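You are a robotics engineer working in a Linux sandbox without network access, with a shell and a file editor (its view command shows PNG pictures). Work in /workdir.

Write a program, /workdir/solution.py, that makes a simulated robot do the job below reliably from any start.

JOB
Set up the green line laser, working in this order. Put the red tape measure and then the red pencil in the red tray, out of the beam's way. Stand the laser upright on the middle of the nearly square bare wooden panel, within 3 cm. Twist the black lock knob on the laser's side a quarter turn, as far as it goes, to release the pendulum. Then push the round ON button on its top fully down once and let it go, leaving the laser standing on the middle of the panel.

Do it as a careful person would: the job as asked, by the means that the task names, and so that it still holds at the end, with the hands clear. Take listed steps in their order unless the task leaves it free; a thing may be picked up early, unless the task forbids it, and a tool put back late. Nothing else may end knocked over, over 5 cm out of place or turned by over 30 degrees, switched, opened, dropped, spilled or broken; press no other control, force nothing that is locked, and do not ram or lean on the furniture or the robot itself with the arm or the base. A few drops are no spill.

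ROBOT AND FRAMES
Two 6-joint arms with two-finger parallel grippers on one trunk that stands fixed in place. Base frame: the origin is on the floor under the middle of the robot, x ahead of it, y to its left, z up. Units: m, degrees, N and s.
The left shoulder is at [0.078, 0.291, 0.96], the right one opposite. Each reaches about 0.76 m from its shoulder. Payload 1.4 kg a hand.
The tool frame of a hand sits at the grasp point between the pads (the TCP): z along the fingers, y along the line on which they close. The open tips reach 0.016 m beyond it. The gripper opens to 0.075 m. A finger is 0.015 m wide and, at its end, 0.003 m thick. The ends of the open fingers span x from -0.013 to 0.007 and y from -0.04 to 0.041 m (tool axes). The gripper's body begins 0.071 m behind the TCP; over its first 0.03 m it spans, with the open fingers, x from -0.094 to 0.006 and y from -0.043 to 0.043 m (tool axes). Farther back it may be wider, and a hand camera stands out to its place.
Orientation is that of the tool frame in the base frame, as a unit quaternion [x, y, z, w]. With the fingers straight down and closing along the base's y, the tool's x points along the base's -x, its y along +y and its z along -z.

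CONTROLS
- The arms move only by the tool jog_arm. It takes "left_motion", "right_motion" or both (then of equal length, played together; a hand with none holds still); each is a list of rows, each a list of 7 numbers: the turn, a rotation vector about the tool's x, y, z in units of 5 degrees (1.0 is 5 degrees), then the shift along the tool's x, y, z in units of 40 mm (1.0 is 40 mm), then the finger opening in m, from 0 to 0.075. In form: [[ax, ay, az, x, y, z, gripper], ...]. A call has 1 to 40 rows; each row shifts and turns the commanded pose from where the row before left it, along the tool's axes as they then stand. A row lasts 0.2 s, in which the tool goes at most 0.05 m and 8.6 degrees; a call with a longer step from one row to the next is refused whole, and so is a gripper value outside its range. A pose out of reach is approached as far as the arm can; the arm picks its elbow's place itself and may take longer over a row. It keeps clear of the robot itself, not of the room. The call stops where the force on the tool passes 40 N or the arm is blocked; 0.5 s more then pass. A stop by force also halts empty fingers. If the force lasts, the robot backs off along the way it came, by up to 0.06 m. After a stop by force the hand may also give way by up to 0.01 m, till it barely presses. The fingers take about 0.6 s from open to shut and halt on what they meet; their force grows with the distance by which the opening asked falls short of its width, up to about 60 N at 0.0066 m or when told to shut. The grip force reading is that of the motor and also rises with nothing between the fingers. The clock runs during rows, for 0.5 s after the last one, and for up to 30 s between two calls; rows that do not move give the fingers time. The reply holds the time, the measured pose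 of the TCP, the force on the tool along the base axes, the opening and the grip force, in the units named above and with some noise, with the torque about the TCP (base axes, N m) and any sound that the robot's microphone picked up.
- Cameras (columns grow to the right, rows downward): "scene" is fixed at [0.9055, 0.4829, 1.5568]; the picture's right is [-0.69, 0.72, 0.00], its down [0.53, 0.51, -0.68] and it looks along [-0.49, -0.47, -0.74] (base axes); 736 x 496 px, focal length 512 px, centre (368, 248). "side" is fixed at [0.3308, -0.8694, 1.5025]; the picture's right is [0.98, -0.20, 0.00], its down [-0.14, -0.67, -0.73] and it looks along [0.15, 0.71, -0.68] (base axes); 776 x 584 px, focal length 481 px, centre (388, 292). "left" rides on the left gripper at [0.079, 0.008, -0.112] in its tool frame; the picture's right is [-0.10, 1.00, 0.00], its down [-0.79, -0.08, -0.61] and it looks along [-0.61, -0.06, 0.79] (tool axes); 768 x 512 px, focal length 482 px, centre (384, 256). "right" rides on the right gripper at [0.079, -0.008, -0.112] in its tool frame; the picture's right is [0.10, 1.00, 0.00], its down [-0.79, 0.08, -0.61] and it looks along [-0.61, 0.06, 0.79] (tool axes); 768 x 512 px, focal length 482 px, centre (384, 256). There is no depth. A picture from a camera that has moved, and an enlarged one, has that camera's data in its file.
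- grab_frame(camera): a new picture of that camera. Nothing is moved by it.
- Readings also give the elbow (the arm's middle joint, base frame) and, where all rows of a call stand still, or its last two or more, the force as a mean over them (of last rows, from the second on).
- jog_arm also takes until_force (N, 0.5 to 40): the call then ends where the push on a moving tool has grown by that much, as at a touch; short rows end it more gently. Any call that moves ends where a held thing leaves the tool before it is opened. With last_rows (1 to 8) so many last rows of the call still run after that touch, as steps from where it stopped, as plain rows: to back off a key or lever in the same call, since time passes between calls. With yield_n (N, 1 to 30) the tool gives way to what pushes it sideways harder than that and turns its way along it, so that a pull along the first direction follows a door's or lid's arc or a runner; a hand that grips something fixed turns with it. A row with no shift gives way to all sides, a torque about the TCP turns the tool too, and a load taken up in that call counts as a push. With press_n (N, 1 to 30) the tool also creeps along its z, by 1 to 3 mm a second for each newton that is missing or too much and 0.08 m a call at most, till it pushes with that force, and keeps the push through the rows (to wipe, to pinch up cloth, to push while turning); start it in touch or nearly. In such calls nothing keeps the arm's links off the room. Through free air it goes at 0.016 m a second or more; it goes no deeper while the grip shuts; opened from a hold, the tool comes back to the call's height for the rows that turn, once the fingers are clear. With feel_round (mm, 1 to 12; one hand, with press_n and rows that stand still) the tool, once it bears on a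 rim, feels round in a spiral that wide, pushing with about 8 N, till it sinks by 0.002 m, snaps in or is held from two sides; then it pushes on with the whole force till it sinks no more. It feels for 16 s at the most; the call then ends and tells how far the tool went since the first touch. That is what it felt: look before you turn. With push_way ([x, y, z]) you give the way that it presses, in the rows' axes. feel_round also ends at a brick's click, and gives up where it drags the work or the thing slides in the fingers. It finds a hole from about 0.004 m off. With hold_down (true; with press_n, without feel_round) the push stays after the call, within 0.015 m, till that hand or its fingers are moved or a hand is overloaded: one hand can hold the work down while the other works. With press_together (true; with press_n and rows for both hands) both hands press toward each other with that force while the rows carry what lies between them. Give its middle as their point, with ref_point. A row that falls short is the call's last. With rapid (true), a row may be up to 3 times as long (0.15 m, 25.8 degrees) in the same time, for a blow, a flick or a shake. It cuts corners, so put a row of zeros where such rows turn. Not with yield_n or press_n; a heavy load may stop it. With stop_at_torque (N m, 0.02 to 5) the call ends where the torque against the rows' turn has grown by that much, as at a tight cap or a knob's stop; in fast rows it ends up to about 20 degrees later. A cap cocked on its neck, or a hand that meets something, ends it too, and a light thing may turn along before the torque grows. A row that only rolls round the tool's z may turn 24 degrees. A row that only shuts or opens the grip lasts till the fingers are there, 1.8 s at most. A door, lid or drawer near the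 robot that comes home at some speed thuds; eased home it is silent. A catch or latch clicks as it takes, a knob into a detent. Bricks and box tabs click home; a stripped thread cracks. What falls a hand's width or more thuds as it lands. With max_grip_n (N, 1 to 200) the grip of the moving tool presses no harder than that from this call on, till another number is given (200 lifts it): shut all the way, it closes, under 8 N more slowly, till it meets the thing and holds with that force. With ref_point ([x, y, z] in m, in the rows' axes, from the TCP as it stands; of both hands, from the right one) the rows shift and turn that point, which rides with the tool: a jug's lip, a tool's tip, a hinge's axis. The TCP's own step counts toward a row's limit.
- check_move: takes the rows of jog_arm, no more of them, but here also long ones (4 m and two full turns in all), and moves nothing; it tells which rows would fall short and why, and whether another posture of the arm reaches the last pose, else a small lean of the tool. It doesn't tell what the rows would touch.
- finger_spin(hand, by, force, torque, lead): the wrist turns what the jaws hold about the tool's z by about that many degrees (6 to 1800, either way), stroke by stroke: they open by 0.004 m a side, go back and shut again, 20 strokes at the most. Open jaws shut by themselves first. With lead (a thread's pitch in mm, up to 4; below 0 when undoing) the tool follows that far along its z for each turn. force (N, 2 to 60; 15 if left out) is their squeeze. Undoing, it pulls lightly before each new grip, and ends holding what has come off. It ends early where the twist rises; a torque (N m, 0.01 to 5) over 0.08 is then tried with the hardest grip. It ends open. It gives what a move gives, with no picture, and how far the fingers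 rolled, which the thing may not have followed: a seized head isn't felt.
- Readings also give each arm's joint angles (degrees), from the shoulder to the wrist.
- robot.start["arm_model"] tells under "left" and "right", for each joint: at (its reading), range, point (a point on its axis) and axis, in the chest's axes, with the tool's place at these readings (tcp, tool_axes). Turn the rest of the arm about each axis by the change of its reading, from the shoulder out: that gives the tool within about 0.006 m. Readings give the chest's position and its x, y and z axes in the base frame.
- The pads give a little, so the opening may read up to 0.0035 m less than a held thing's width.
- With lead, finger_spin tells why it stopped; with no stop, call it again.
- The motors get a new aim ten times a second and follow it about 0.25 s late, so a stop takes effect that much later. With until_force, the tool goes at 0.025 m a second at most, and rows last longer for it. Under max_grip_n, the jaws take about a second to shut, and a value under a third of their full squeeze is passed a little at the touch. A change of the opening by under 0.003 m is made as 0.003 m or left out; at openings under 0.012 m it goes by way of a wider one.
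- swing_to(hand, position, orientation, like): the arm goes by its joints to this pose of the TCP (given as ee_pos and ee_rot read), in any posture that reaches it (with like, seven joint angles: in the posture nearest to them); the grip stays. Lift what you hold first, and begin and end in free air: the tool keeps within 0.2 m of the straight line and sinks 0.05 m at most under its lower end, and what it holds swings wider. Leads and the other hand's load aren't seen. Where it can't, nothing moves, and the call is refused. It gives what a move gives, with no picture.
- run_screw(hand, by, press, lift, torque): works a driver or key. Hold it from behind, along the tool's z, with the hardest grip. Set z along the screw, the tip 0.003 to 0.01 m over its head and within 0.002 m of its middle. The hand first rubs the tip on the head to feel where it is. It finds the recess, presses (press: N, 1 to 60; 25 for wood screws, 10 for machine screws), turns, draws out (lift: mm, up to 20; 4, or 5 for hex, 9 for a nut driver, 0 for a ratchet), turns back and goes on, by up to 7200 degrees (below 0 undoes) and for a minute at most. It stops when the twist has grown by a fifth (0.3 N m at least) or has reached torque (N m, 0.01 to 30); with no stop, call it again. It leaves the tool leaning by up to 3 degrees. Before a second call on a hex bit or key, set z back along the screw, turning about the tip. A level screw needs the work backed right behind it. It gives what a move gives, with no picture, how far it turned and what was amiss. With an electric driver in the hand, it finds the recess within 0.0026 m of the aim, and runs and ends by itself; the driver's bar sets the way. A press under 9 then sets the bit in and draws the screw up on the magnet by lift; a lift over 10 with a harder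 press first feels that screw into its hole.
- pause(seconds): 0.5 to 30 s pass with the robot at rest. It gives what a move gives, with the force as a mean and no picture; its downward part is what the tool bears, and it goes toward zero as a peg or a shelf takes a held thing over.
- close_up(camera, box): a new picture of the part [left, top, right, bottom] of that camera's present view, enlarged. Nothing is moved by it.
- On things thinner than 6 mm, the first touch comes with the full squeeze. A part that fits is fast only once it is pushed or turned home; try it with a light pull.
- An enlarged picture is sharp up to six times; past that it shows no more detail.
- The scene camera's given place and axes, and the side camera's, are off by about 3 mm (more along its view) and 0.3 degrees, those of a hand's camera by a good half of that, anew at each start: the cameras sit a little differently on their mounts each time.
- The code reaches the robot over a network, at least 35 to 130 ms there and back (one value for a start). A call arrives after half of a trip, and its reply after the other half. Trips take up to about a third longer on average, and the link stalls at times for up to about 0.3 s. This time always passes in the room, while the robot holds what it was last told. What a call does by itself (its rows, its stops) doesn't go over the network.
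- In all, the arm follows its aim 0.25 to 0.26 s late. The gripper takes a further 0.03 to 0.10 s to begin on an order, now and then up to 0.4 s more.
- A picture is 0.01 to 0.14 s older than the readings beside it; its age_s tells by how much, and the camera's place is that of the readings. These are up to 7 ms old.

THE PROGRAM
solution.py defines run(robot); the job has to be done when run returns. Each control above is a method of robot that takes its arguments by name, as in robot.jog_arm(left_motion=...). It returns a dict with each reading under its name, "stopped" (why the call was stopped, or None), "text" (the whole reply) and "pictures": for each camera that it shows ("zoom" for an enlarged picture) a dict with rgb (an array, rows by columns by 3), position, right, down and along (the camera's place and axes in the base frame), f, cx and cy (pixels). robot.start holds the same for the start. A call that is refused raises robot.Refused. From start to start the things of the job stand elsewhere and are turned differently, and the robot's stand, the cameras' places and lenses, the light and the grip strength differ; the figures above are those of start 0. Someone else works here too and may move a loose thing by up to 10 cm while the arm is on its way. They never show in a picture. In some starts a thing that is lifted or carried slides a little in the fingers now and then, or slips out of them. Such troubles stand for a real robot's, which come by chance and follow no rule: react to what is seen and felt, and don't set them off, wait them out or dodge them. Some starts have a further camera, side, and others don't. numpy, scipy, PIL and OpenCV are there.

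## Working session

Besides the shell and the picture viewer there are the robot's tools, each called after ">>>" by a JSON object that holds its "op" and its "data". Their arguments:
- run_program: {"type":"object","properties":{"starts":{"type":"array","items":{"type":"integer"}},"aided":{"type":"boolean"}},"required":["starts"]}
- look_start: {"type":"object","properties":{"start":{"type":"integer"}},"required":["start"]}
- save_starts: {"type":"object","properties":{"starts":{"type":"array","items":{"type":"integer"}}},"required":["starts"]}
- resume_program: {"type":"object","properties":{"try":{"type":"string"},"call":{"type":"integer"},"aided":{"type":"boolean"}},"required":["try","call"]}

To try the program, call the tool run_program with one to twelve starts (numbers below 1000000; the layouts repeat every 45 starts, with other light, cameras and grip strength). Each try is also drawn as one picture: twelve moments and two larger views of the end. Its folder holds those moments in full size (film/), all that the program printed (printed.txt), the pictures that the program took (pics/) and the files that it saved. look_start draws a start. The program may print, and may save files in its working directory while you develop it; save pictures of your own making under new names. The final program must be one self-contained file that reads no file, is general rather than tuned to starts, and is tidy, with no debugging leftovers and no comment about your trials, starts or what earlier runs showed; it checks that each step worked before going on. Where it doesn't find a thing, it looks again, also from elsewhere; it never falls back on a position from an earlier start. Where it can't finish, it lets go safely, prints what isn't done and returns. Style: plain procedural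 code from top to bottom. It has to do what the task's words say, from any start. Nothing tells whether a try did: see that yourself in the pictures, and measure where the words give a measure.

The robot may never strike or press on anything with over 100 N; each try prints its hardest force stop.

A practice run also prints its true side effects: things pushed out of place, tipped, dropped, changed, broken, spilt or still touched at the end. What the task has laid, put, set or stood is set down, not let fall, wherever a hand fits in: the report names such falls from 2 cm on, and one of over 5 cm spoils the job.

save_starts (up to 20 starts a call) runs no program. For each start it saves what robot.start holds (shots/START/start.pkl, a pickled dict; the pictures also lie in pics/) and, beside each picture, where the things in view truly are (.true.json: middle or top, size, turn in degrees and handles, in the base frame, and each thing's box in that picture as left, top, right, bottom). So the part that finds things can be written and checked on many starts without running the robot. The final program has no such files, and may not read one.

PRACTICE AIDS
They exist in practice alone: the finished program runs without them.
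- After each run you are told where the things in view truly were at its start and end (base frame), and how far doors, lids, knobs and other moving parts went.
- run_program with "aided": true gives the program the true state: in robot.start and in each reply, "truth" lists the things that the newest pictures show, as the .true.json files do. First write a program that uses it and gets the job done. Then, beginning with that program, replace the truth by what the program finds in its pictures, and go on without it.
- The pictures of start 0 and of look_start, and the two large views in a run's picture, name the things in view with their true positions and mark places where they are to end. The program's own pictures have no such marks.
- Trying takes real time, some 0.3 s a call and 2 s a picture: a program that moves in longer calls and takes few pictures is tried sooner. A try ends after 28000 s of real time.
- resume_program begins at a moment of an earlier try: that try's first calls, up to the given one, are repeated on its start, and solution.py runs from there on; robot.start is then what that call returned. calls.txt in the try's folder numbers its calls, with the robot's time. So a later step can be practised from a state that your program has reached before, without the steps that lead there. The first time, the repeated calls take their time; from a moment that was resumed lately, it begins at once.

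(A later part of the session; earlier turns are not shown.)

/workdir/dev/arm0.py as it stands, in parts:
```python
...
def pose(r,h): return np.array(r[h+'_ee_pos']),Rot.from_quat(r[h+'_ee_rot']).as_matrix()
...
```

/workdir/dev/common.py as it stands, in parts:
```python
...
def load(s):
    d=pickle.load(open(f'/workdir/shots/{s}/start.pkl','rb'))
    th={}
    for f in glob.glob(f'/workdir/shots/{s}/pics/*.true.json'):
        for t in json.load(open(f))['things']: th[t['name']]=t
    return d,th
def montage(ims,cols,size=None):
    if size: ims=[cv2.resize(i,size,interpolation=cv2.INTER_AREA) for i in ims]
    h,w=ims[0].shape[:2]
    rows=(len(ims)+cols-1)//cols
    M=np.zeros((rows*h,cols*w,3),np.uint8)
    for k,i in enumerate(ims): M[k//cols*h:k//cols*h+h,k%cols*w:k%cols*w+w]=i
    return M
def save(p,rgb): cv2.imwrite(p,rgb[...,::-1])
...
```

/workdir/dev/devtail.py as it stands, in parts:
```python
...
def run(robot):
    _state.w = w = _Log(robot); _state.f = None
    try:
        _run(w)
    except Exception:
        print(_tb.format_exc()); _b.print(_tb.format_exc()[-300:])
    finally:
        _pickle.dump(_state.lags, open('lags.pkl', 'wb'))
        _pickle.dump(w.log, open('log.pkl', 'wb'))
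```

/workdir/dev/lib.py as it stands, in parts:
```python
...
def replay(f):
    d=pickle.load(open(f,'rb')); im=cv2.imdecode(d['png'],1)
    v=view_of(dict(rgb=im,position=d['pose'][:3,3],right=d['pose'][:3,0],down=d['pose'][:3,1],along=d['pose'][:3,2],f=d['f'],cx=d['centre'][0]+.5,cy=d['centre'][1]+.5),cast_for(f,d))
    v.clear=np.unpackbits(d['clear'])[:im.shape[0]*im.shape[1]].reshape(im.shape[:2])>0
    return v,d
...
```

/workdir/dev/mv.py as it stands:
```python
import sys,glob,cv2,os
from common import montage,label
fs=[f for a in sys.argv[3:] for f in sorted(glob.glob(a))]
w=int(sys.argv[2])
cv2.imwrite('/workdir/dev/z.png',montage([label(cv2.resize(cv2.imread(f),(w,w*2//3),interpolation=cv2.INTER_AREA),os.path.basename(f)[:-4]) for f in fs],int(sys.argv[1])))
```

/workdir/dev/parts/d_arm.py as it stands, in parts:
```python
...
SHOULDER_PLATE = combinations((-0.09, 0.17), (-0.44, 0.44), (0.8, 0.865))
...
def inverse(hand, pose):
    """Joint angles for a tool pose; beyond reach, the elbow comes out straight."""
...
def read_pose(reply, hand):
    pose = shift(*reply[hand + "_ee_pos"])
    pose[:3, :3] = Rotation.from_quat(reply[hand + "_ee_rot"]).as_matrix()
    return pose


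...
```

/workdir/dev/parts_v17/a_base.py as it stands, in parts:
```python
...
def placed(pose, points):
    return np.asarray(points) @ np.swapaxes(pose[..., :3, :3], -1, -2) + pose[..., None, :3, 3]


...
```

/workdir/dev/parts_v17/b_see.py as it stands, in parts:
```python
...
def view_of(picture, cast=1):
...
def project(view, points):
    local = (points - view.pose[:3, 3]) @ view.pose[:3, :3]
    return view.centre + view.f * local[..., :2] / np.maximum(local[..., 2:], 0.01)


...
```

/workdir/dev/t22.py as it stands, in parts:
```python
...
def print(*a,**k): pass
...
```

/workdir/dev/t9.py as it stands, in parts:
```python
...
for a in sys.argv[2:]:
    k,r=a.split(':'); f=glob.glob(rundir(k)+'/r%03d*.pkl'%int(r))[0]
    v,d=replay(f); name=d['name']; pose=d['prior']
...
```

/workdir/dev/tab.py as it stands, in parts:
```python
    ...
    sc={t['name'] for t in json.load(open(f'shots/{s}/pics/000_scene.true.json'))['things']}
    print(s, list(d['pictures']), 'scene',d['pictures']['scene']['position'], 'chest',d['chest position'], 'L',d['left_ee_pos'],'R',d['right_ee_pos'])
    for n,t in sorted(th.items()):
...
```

View /workdir/runs/030_start342/film.png

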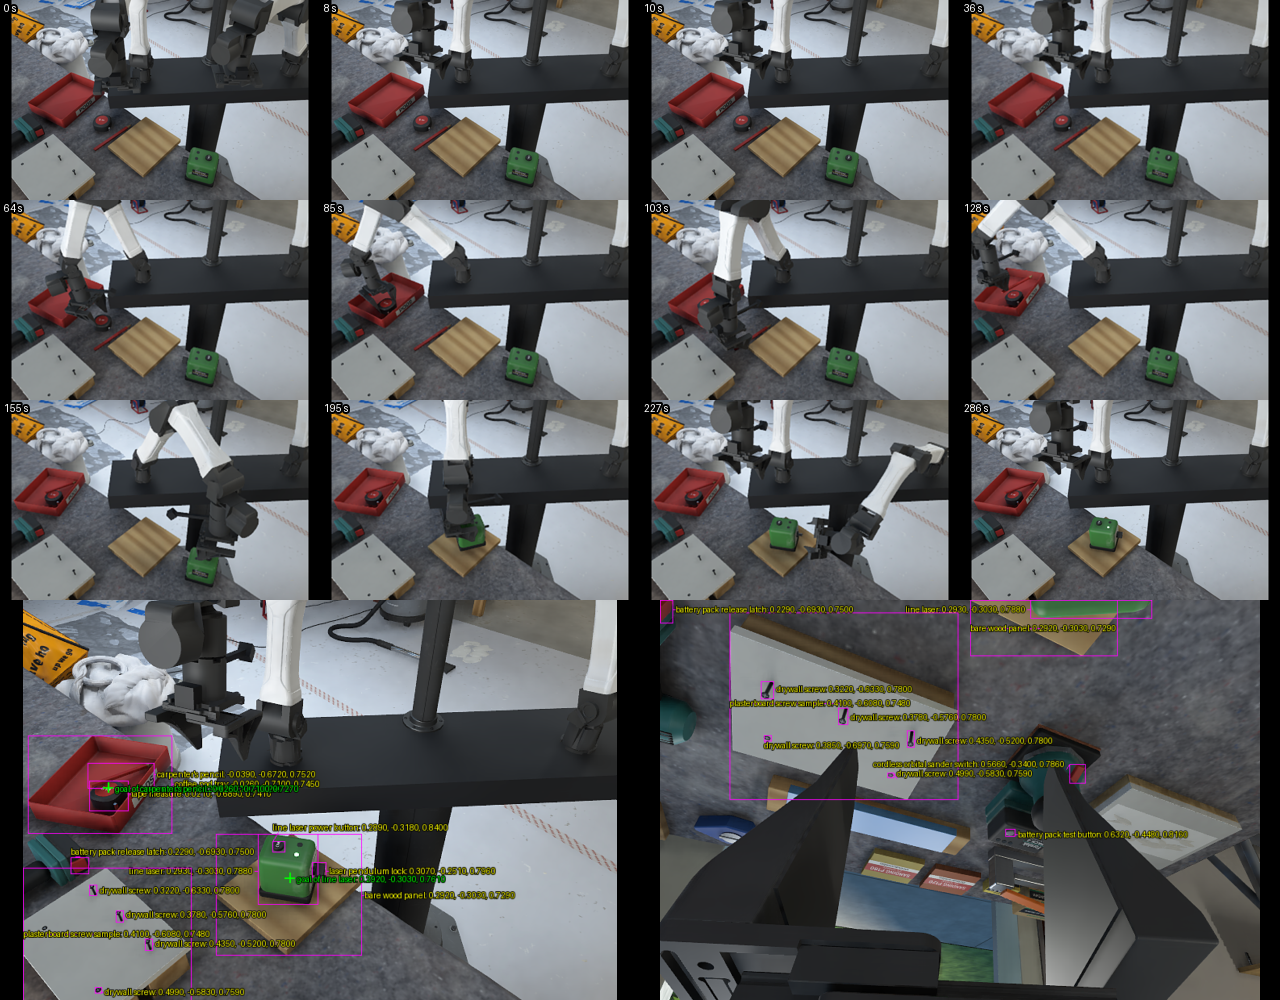

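```bash
cd /workdir/dev && export OMP_NUM_THREADS=1 && python mv.py 3 600 '../runs/030_start342/v0[789]*.jpg' '../runs/030_start342/pics/105*.png' '../runs/030_start342/film/07*'; ls ../runs/030_start342/pics | sed -n 20,60p
```

```text
009_zoom.png
010_scene.json
010_scene.png
011_zoom.json
011_zoom.png
012_scene.json
012_scene.png
013_zoom.json
013_zoom.png
014_scene.json
014_scene.png
015_side.json
015_side.png
016_zoom.json
016_zoom.png
017_zoom.json
017_zoom.png
018_zoom.json
018_zoom.png
019_zoom.json
019_zoom.png
020_zoom.json
020_zoom.png
021_zoom.json
021_zoom.png
022_zoom.json
022_zoom.png
023_zoom.json
023_zoom.png
024_zoom.json
024_zoom.png
025_zoom.json
025_zoom.png
029_left.json
029_left.png
033_left.json
033_left.png
037_left.json
037_left.png
042_right.json
042_right.png
```

View /workdir/dev/z.png

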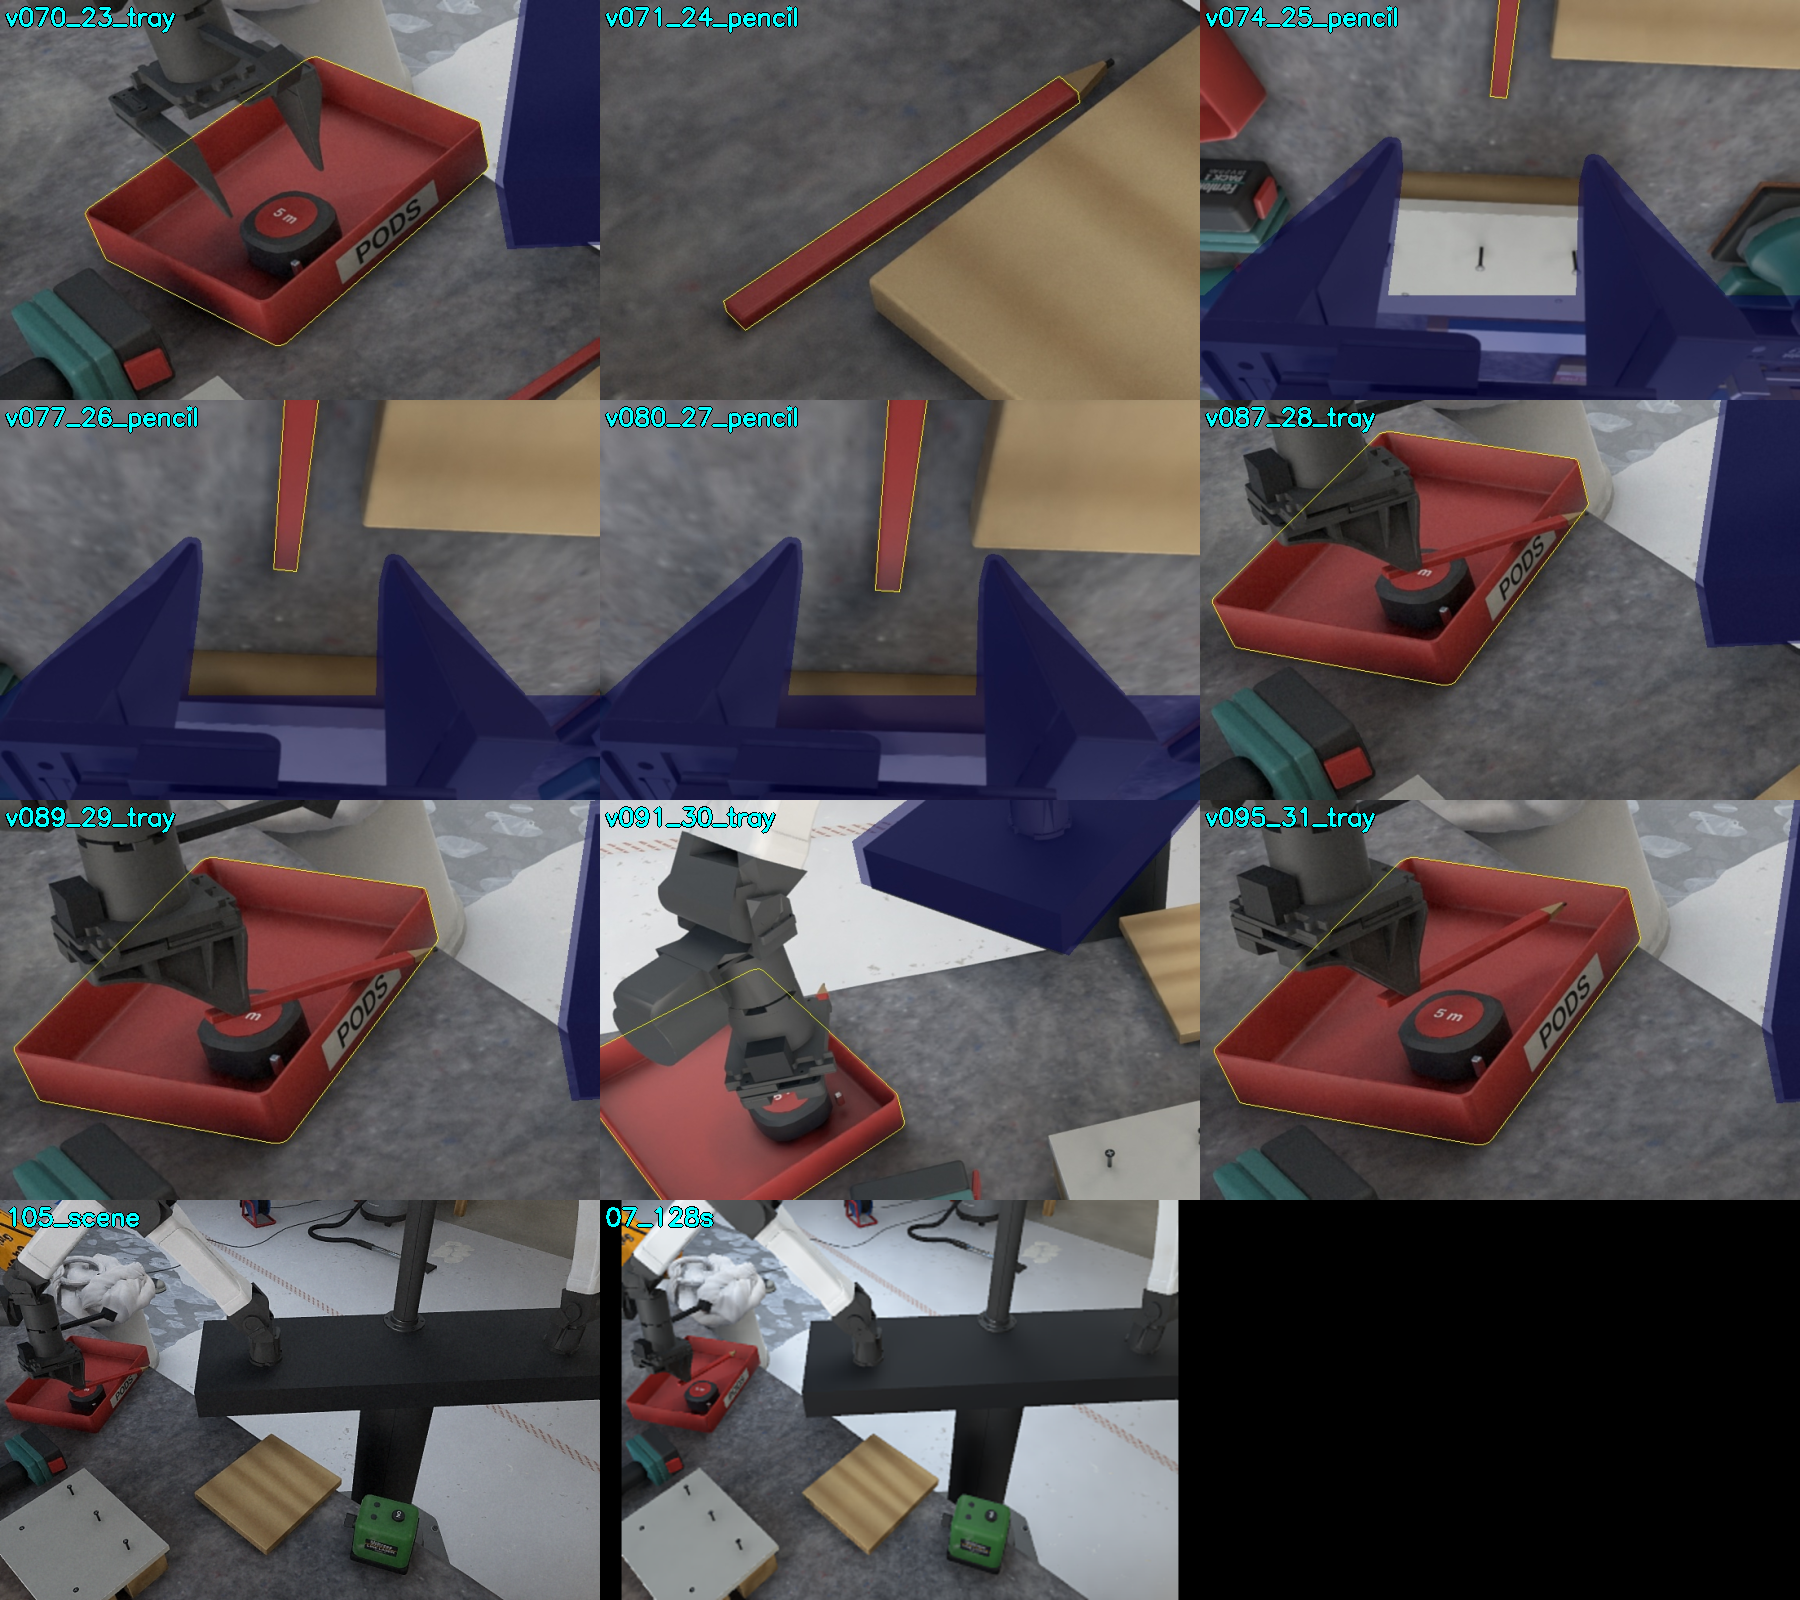

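```bash
cd /workdir/dev && export OMP_NUM_THREADS=1 && cat > t27.py <<'E'
from lib import *
R='/workdir/runs/030_start342/'
vs=[replay(glob.glob(R+'r%03d*.pkl'%k)[0]) for k in (89,91,95)]
def ray(v,uv,W=600,H=400):
    h,w=v.clear.shape; p=np.array(uv)*(w/W,h/H); d=v.pose[:3,:3]@np.r_[(p-v.centre)/v.f,1]; return v.pose[:3,3],d/np.linalg.norm(d)
rs=[ray(vs[0][0],(437,148)),ray(vs[1][0],(224,183))]
A=sum(np.eye(3)-np.outer(d,d) for o,d in rs); b=sum((np.eye(3)-np.outer(d,d))@o for o,d in rs); X=np.linalg.solve(A,b)
print('tip',X,[np.linalg.norm(np.cross(X-o,d)) for o,d in rs], 'in tray frame',placed(np.linalg.inv(vs[2][1]['known']['tray']),[X]))
L=pickle.load(open(R+'log.pkl','rb'))
for i in (84,85,86,92,93,94,98): print(i,L[i][2]['right_ee_pos'],inverse('right',read_pose(L[i][2],'right')).round(1),L[i][2]['right_elbow'],L[i][2]['right_gripper_force']); 
lag=pickle.load(open(R+'lags.pkl','rb'))
for l in lag:
    if l[6] in (85,86,92,93,94): print(l[6],l[2].round(2),l[3].round(1))
print(L[86][2]['text'])
E
python t27.py; sed -n 85,112p ../runs/030_start342/calls.txt | cut -c1-150
```

```text
tip [-0.0444 -0.5656  0.7644] [np.float64(0.0008960120552411842), np.float64(0.0008960120552410777)] in tray frame [[-0.0564  0.1391  0.0444]]
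84 [0.2851, -0.4714, 0.7374] [-37.9  27.7 133.2   8.1  -1.9 -11.4] [0.1731, -0.3881, 1.194] 59.6
85 [0.2839, -0.4691, 0.8167] [-37.5  13.6 128.3  28.   -2.2 -11.4] [0.125, -0.3501, 1.217] 59.9
86 [0.0473, -0.6867, 0.8159] [-91.1  35.6  95.   44.3   7.9  40.4] [0.0571, -0.4742, 1.1751] 59.8
92 [0.0374, -0.7057, 0.8168] [-91.4  35.9  94.3  40.8   5.7  42.1] [0.0559, -0.4749, 1.1741] 59.9
93 [0.04, -0.704, 0.8174] [-91.3  35.6  94.6  40.8   6.3  41.4] [0.0561, -0.4741, 1.1741] 59.9
94 [0.0239, -0.7148, 0.818] [-93.4  38.1  90.1  45.9   9.1  60.5] [0.049, -0.483, 1.1681] 60.0
98 [0.0226, -0.7142, 0.7836] [-93.5  41.5  93.1  39.4   8.9  60.6] [0.0482, -0.494, 1.158] 60.1
85 [ 0.28 -0.72 -0.24  0.25 -0.1   0.09] [ 1.  -1.  -1.   1.  -1.   0.5]
86 [-0.24  0.75 -0.66 -2.23 -0.69  1.22] [-1.  1. -1.  1.  1.  1.]
92 [-0.12  0.46 -0.35 -1.78 -0.32  0.49] [-1.  1. -1. -1. -1.  1.]
93 [ 0.11 -0.94  0.39 -0.32  0.72 -0.24] [-0. -1.  1.  1.  1. -1.]
94 [-0.1   0.44 -0.09 -0.03  0.32  0.37] [-1.  1. -1.  1.  1.  1.]
time_s: 119.3
left_ee_pos: [0.2597, 0.3886, 1.0331]
left_ee_rot: [-0.247, 0.958, 0.021, 0.144]
left_wrist_force: [0.3, 0.4, -0.3]
left_moment: [0.03, -0.01, -0.01]
left_grip_width: 0.0751
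left_gripper_force: 0.1
left_joint angles: [-25.2, -16.0, 0.0, 105.5, 73.8, 89.3, 3.8]
left_elbow: [0.0121, 0.277, 1.2141]
right_ee_pos: [0.0473, -0.6867, 0.8159]
right_ee_rot: [0.424, 0.902, -0.012, 0.081]
right_wrist_force: [1.8, 7.6, 2.5]
right_moment: [0.12, 0.01, -0.18]
right_grip_width: 0.0109
right_gripper_force: 59.8
right_joint angles: [-91.1, 35.6, 0.0, 95.1, 44.2, 82.1, -40.4]
right_elbow: [0.0571, -0.4742, 1.1751]
right joints allow a turn about the tool's z of: [170.0, -70.0]
chest position: [0.0, 0.0002, 0.9599]
chest axes: [[1.0, 0.0, 0.0], [0.0, 1.0, 0.0], [0.0, 0.0, 1.0]]
85 113.9 s jog_arm
86 119.3 s jog_arm
87 119.5 s close_up
88 119.7 s grab_frame
89 120.0 s close_up
90 120.2 s grab_frame
91 120.6 s close_up
92 121.7 s jog_arm
93 122.6 s jog_arm
94 128.1 s jog_arm
95 128.2 s close_up
96 128.4 s grab_frame
97 128.8 s grab_frame
98 131.6 s jog_arm
99 134.7 s jog_arm
100 138.3 s jog_arm
101 140.3 s jog_arm
102 143.0 s jog_arm
103 144.6 s jog_arm
104 145.4 s jog_arm
105 145.6 s grab_frame
106 150.3 s jog_arm
107 150.4 s close_up
108 150.6 s close_up
109 155.4 s jog_arm
110 156.3 s jog_arm
111 156.4 s grab_frame
112 157.6 s jog_arm
```

```bash
cd /workdir/dev && export OMP_NUM_THREADS=1 && cat resume_tail.py | head -40; python - <<'E'
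import pickle
L=pickle.load(open('/workdir/runs/030_start342/log.pkl','rb'))
rows=L[86][1]['right_motion']
open('/workdir/solution.py','w').write('''
ROWS=%r
def run(robot):
    for k in range(0,25,6):
        robot.grab_frame(camera="right"); robot.close_up(camera="scene",box=[0,120,420,400])
        if ROWS[k:k+6]:
            r=robot.jog_arm(right_motion=ROWS[k:k+6]); print(k,r["right_ee_pos"],r["right_wrist_force"],r["right_grip_width"])
'''%rows)
E
```

```text
_run2 = run
_find = find
def find(job, name):
    if name != 'pencil': _find(job, name)
def stow(job, name): pass
def run(robot):
    start = dict(robot.start); start['pictures'] = {c: robot.grab_frame(camera=c)['pictures'][c] for c in ('scene', 'left', 'right')}
    class R:
        Refused = robot.Refused
        def __getattr__(self, n): return getattr(robot, n)
    r = R(); r.start = start
    _run2(r)
```

>>> {"op": "resume_program", "data": {"try": "030_start342", "call": 85}}

```text
start 342: the program ran to its end; ended at 123 s after 14 calls; force stops 0; side effects: pod tray was pushed out of place; pencil is still touched; picture: runs/031_start342/film.png
truly, at the start (base frame, m): tape measure middle [0.184, -0.464, 0.737], turned 78.0 degrees; coffee pod tray middle [0.03, -0.629, 0.745], turned 146.0 degrees; carpenter's pencil middle [0.245, -0.422, 0.724], turned 131.0 degrees; line laser middle [0.427, -0.12, 0.77], turned -22.0 degrees; bare wood panel middle [0.292, -0.303, 0.729], turned 45.0 degrees; laser pendulum lock middle [0.407, -0.171, 0.778], turned to 0.0 degrees (shut 0.0, open 90.0); line laser power button middle [0.433, -0.106, 0.822], slid to -0.0 (shut 0.0, open 0.004); drywall screw middle [0.435, -0.52, 0.78], slid to 0.0 (shut 0.0, open 0.021);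 drywall screw middle [0.378, -0.576, 0.78], slid to 0.0 (shut 0.0, open 0.021); drywall screw middle [0.322, -0.633, 0.78], slid to 0.0 (shut 0.0, open 0.021); cordless orbital sander switch middle [0.566, -0.34, 0.786], turned to -0.0 degrees (shut 0.0, open 50.0); plasterboard screw sample middle [0.41, -0.608, 0.748], turned -135.0 degrees; drywall screw middle [0.499, -0.583, 0.759], slid to 0.021 (shut 0.0, open 0.021); battery pack test button middle [0.632, -0.448, 0.816], slid to -0.0 (shut 0.0, open 0.004); cordless orbital sander middle [0.623, -0.397, 0.779], turned -135.0 degrees; battery pack release latch middle [0.229, -0.693, 0.75], turned to -0.0 degrees (shut 0.0, open 14.0)
truly, at the end (base frame, m): tape measure middle [0.018, -0.69, 0.741], turned 70.0 degrees; coffee pod tray middle [-0.03, -0.712, 0.745], turned 162.0 degrees; carpenter's pencil middle [0.012, -0.631, 0.78], turned 129.0 degrees; line laser middle [0.427, -0.12, 0.77], turned -22.0 degrees; bare wood panel middle [0.292, -0.303, 0.729], turned 45.0 degrees; laser pendulum lock middle [0.407, -0.171, 0.778], turned to 0.0 degrees (shut 0.0, open 90.0); line laser power button middle [0.433, -0.106, 0.822], slid to -0.0 (shut 0.0, open 0.004); battery pack middle [0.196, -0.733, 0.75], turned -135.0 degrees; battery pack release latch middle [0.229, -0.693, 0.75], turned to -0.0 degrees (shut 0.0, open 14.0); drywall screw middle [0.322, -0.633, 0.78], slid to 0.0 (shut 0.0, open 0.021); cordless drill driver middle [0.257, -0.824, 0.75], turned -135.0 degrees; battery charger middle [0.057, -0.962, 0.753], turned -135.0 degrees; drywall screw middle [0.385, -0.697, 0.759], slid to 0.021 (shut 0.0, open 0.021); drywall screw middle [0.378, -0.576, 0.78], slid to 0.0 (shut 0.0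, open 0.021); plasterboard screw sample middle [0.41, -0.608, 0.748], turned -135.0 degrees; drywall screw middle [0.435, -0.52, 0.78], slid to 0.0 (shut 0.0, open 0.021)
truly, parts that move: laser pendulum lock turns from 0 (shut) to 90 (open) degrees: 0 at the start, 0 to 0 on the way, 0 at the end; line laser power button slides from 0 (shut) to 4 (open) mm: -0 at the start, -0 to -0 on the way, -0 at the end; drywall screw slides from 0 (shut) to 21 (open) mm: 0 at the start, 0 to 21 on the way, 0 at the end; cordless orbital sander switch turns from 0 (shut) to 50 (open) degrees: -0 at the start, -0 to -0 on the way, -0 at the end; battery pack test button slides from 0 (shut) to 4 (open) mm: -0 at the start, -0 to -0 on the way, -0 at the end; battery pack release latch turns from 0 (shut) to 14 (open) degrees: -0 at the start, -0 to -0 on the way, -0 at the end; cordless orbital sander dust fan turns from 0 (shut) to 360 (open) degrees: 0 at the start, 0 to 0 on the way, 0 at the end; cordless drill driver trigger slides from 0 (shut) to 8 (open) mm: -0 at the start, -0 to -0 on the way, -0 at the end
0 [0.2414, -0.5173, 0.8165] [3.4, 6.6, -1.2] 0.0112
6 [0.1951, -0.5556, 0.8165] [8.7, 11.2, 0.2] 0.015
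12 [0.1095, -0.6299, 0.8163] [1.0, 5.1, 0.4] 0.0109
18 [0.0462, -0.6869, 0.8171] [1.6, 6.9, 2.0] 0.0109
```

```bash
cd /workdir/dev && export OMP_NUM_THREADS=1 && ls ../runs/031_start342/pics/*.png; python mv.py 2 700 '../runs/031_start342/pics/*.png'
```

```text
../runs/031_start342/pics/104_right.png
../runs/031_start342/pics/105_zoom.png
../runs/031_start342/pics/108_right.png
../runs/031_start342/pics/109_zoom.png
../runs/031_start342/pics/111_right.png
../runs/031_start342/pics/112_zoom.png
../runs/031_start342/pics/114_right.png
../runs/031_start342/pics/115_zoom.png
../runs/031_start342/pics/118_right.png
../runs/031_start342/pics/119_zoom.png
```

View /workdir/dev/z.png

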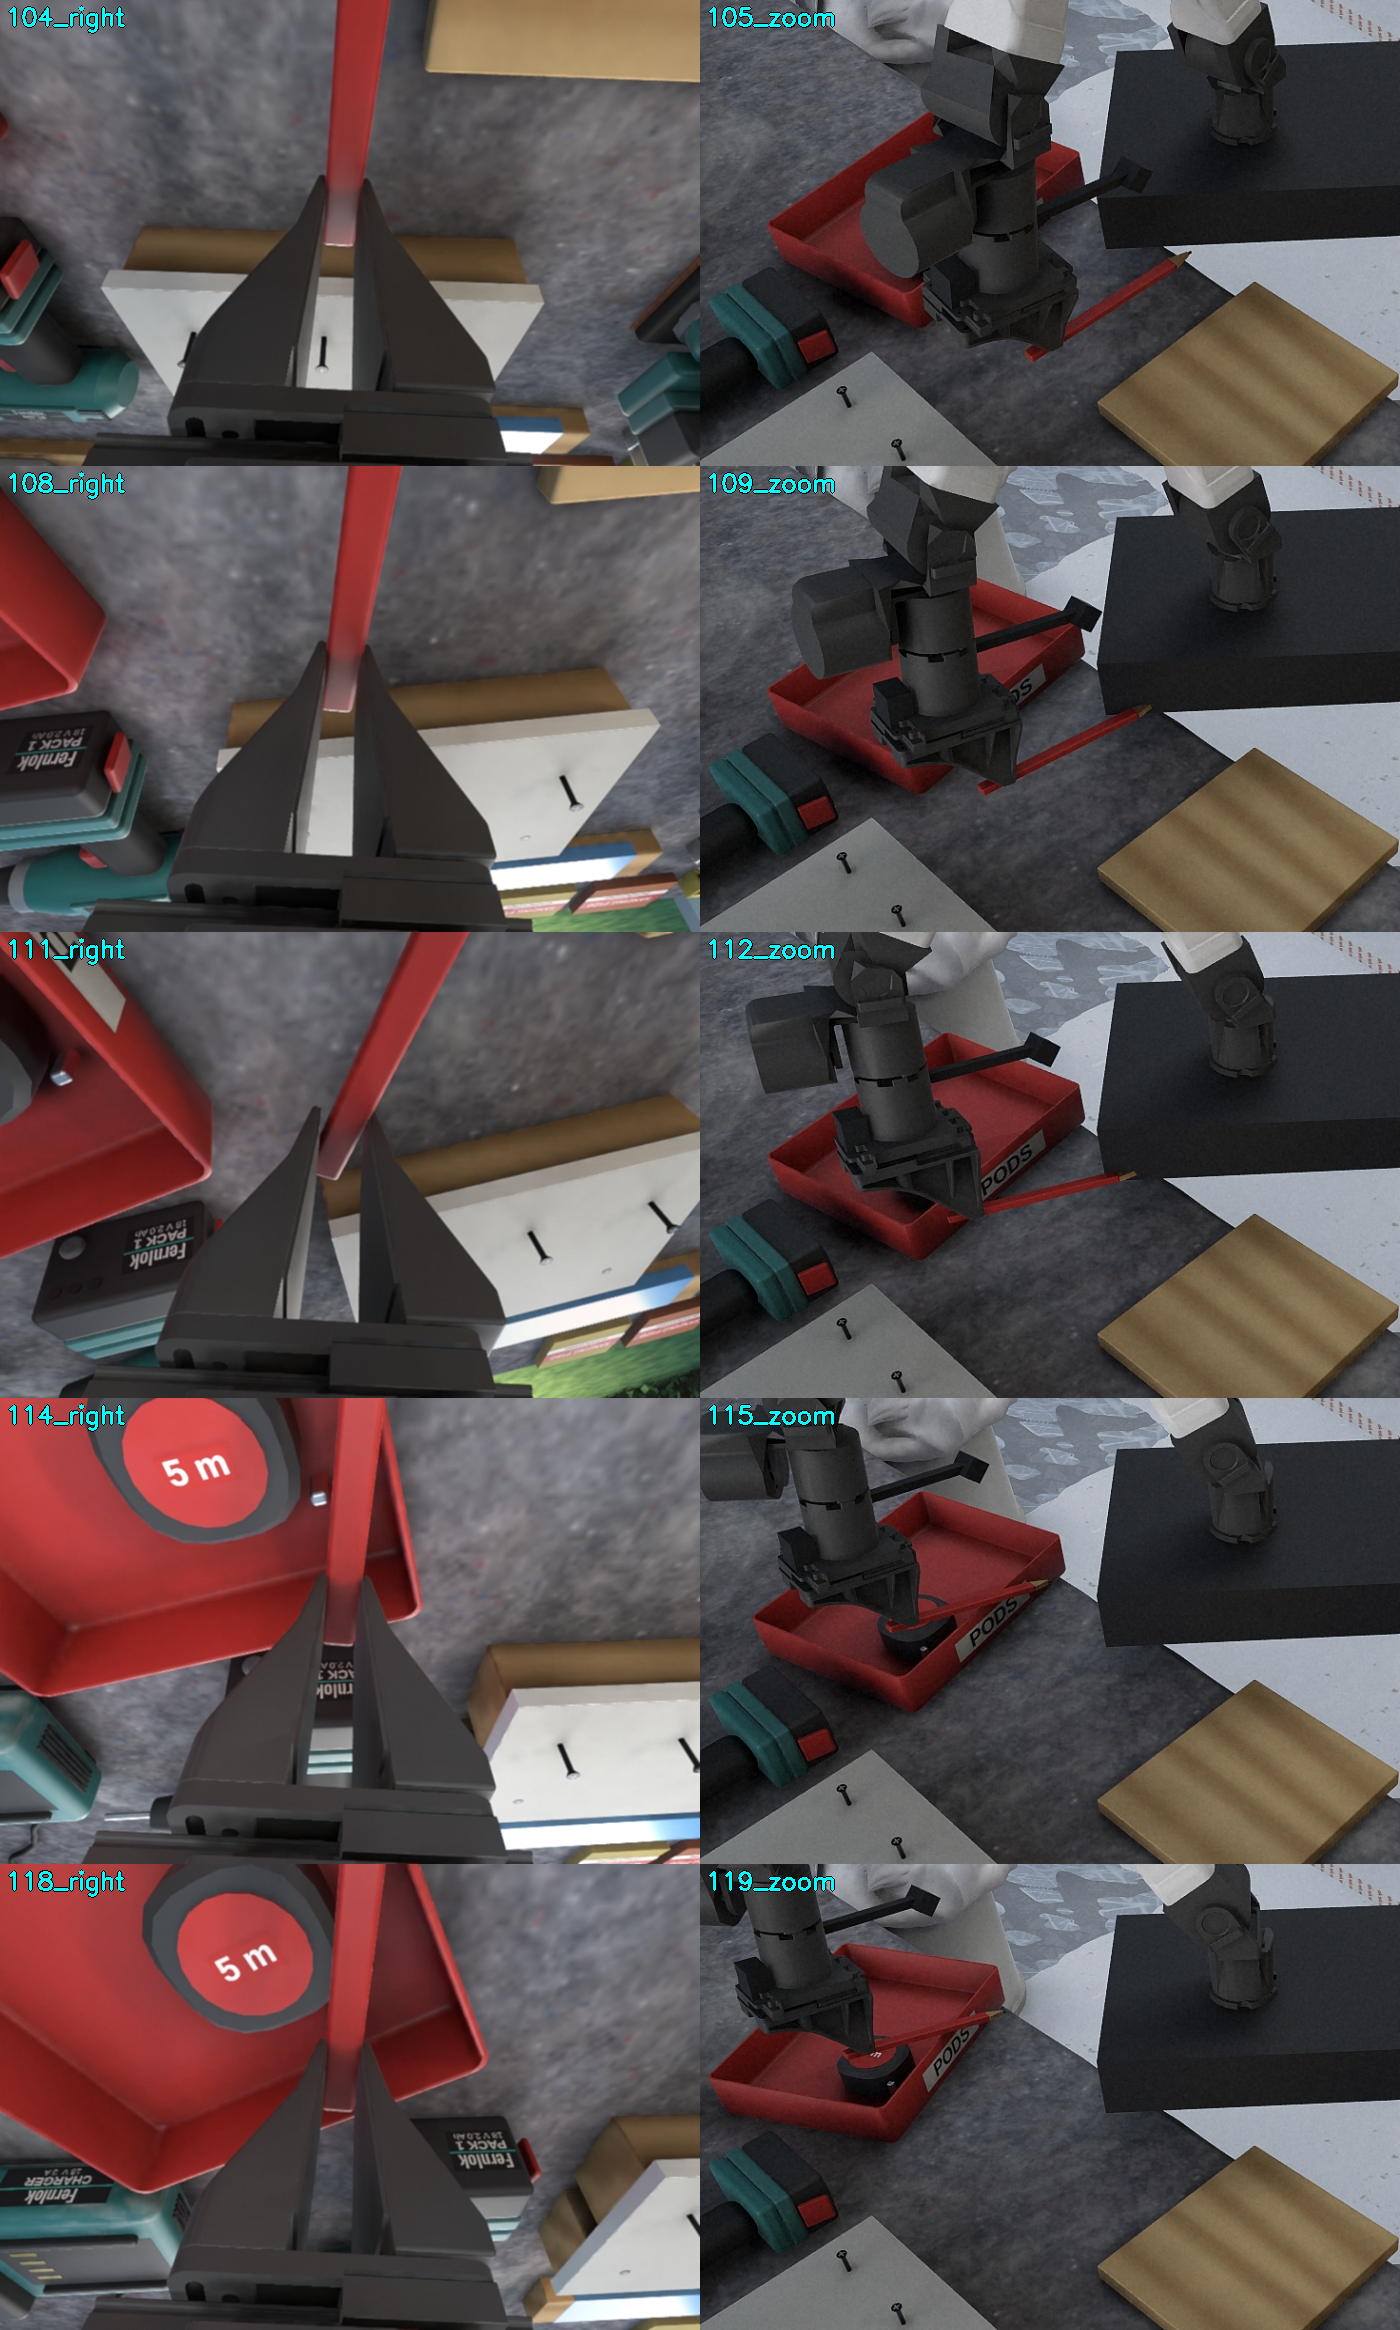

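```bash
cd /workdir/dev && export OMP_NUM_THREADS=1 && cat > t28.py <<'E'
from lib import *
import json
R='/workdir/runs/030_start342/pics/'
ims=[]
for n in ('014_scene','015_side'):
    j=json.load(open(R+n+'.json')); im=cv2.imread(R+n+'.png')
    print(j.keys()) if n[-1]=='x' else 0
    L=pickle.load(open('/workdir/runs/030_start342/log.pkl','rb'))
    p=dict(L[0][2]['pictures'][n[4:]],rgb=im[...,::-1]); v=view_of(p)
    c=project(v,np.array([0.17,-0.44,0.83])); r=70; k=2*r/700
    o=cv2.warpAffine((v.rgb**0.5*255).astype(np.uint8),np.array([[k,0,c[0]-r],[0,k,c[1]-r]]),(700,700),flags=cv2.INTER_CUBIC|cv2.WARP_INVERSE_MAP)
    P=SHOULDER_PLATE
    for a in range(8):
        for b in range(a):
            if (P[a]!=P[b]).sum()==1:
                q=((project(v,P[[a,b]])-(c-r))/k).round().astype(int); cv2.line(o,tuple(map(int,q[0])),tuple(map(int,q[1])),(255,255,0),1)
    ims.append(o)
save('z.png',montage(ims,2))
E
python t28.py
```

```text
(no output)
```

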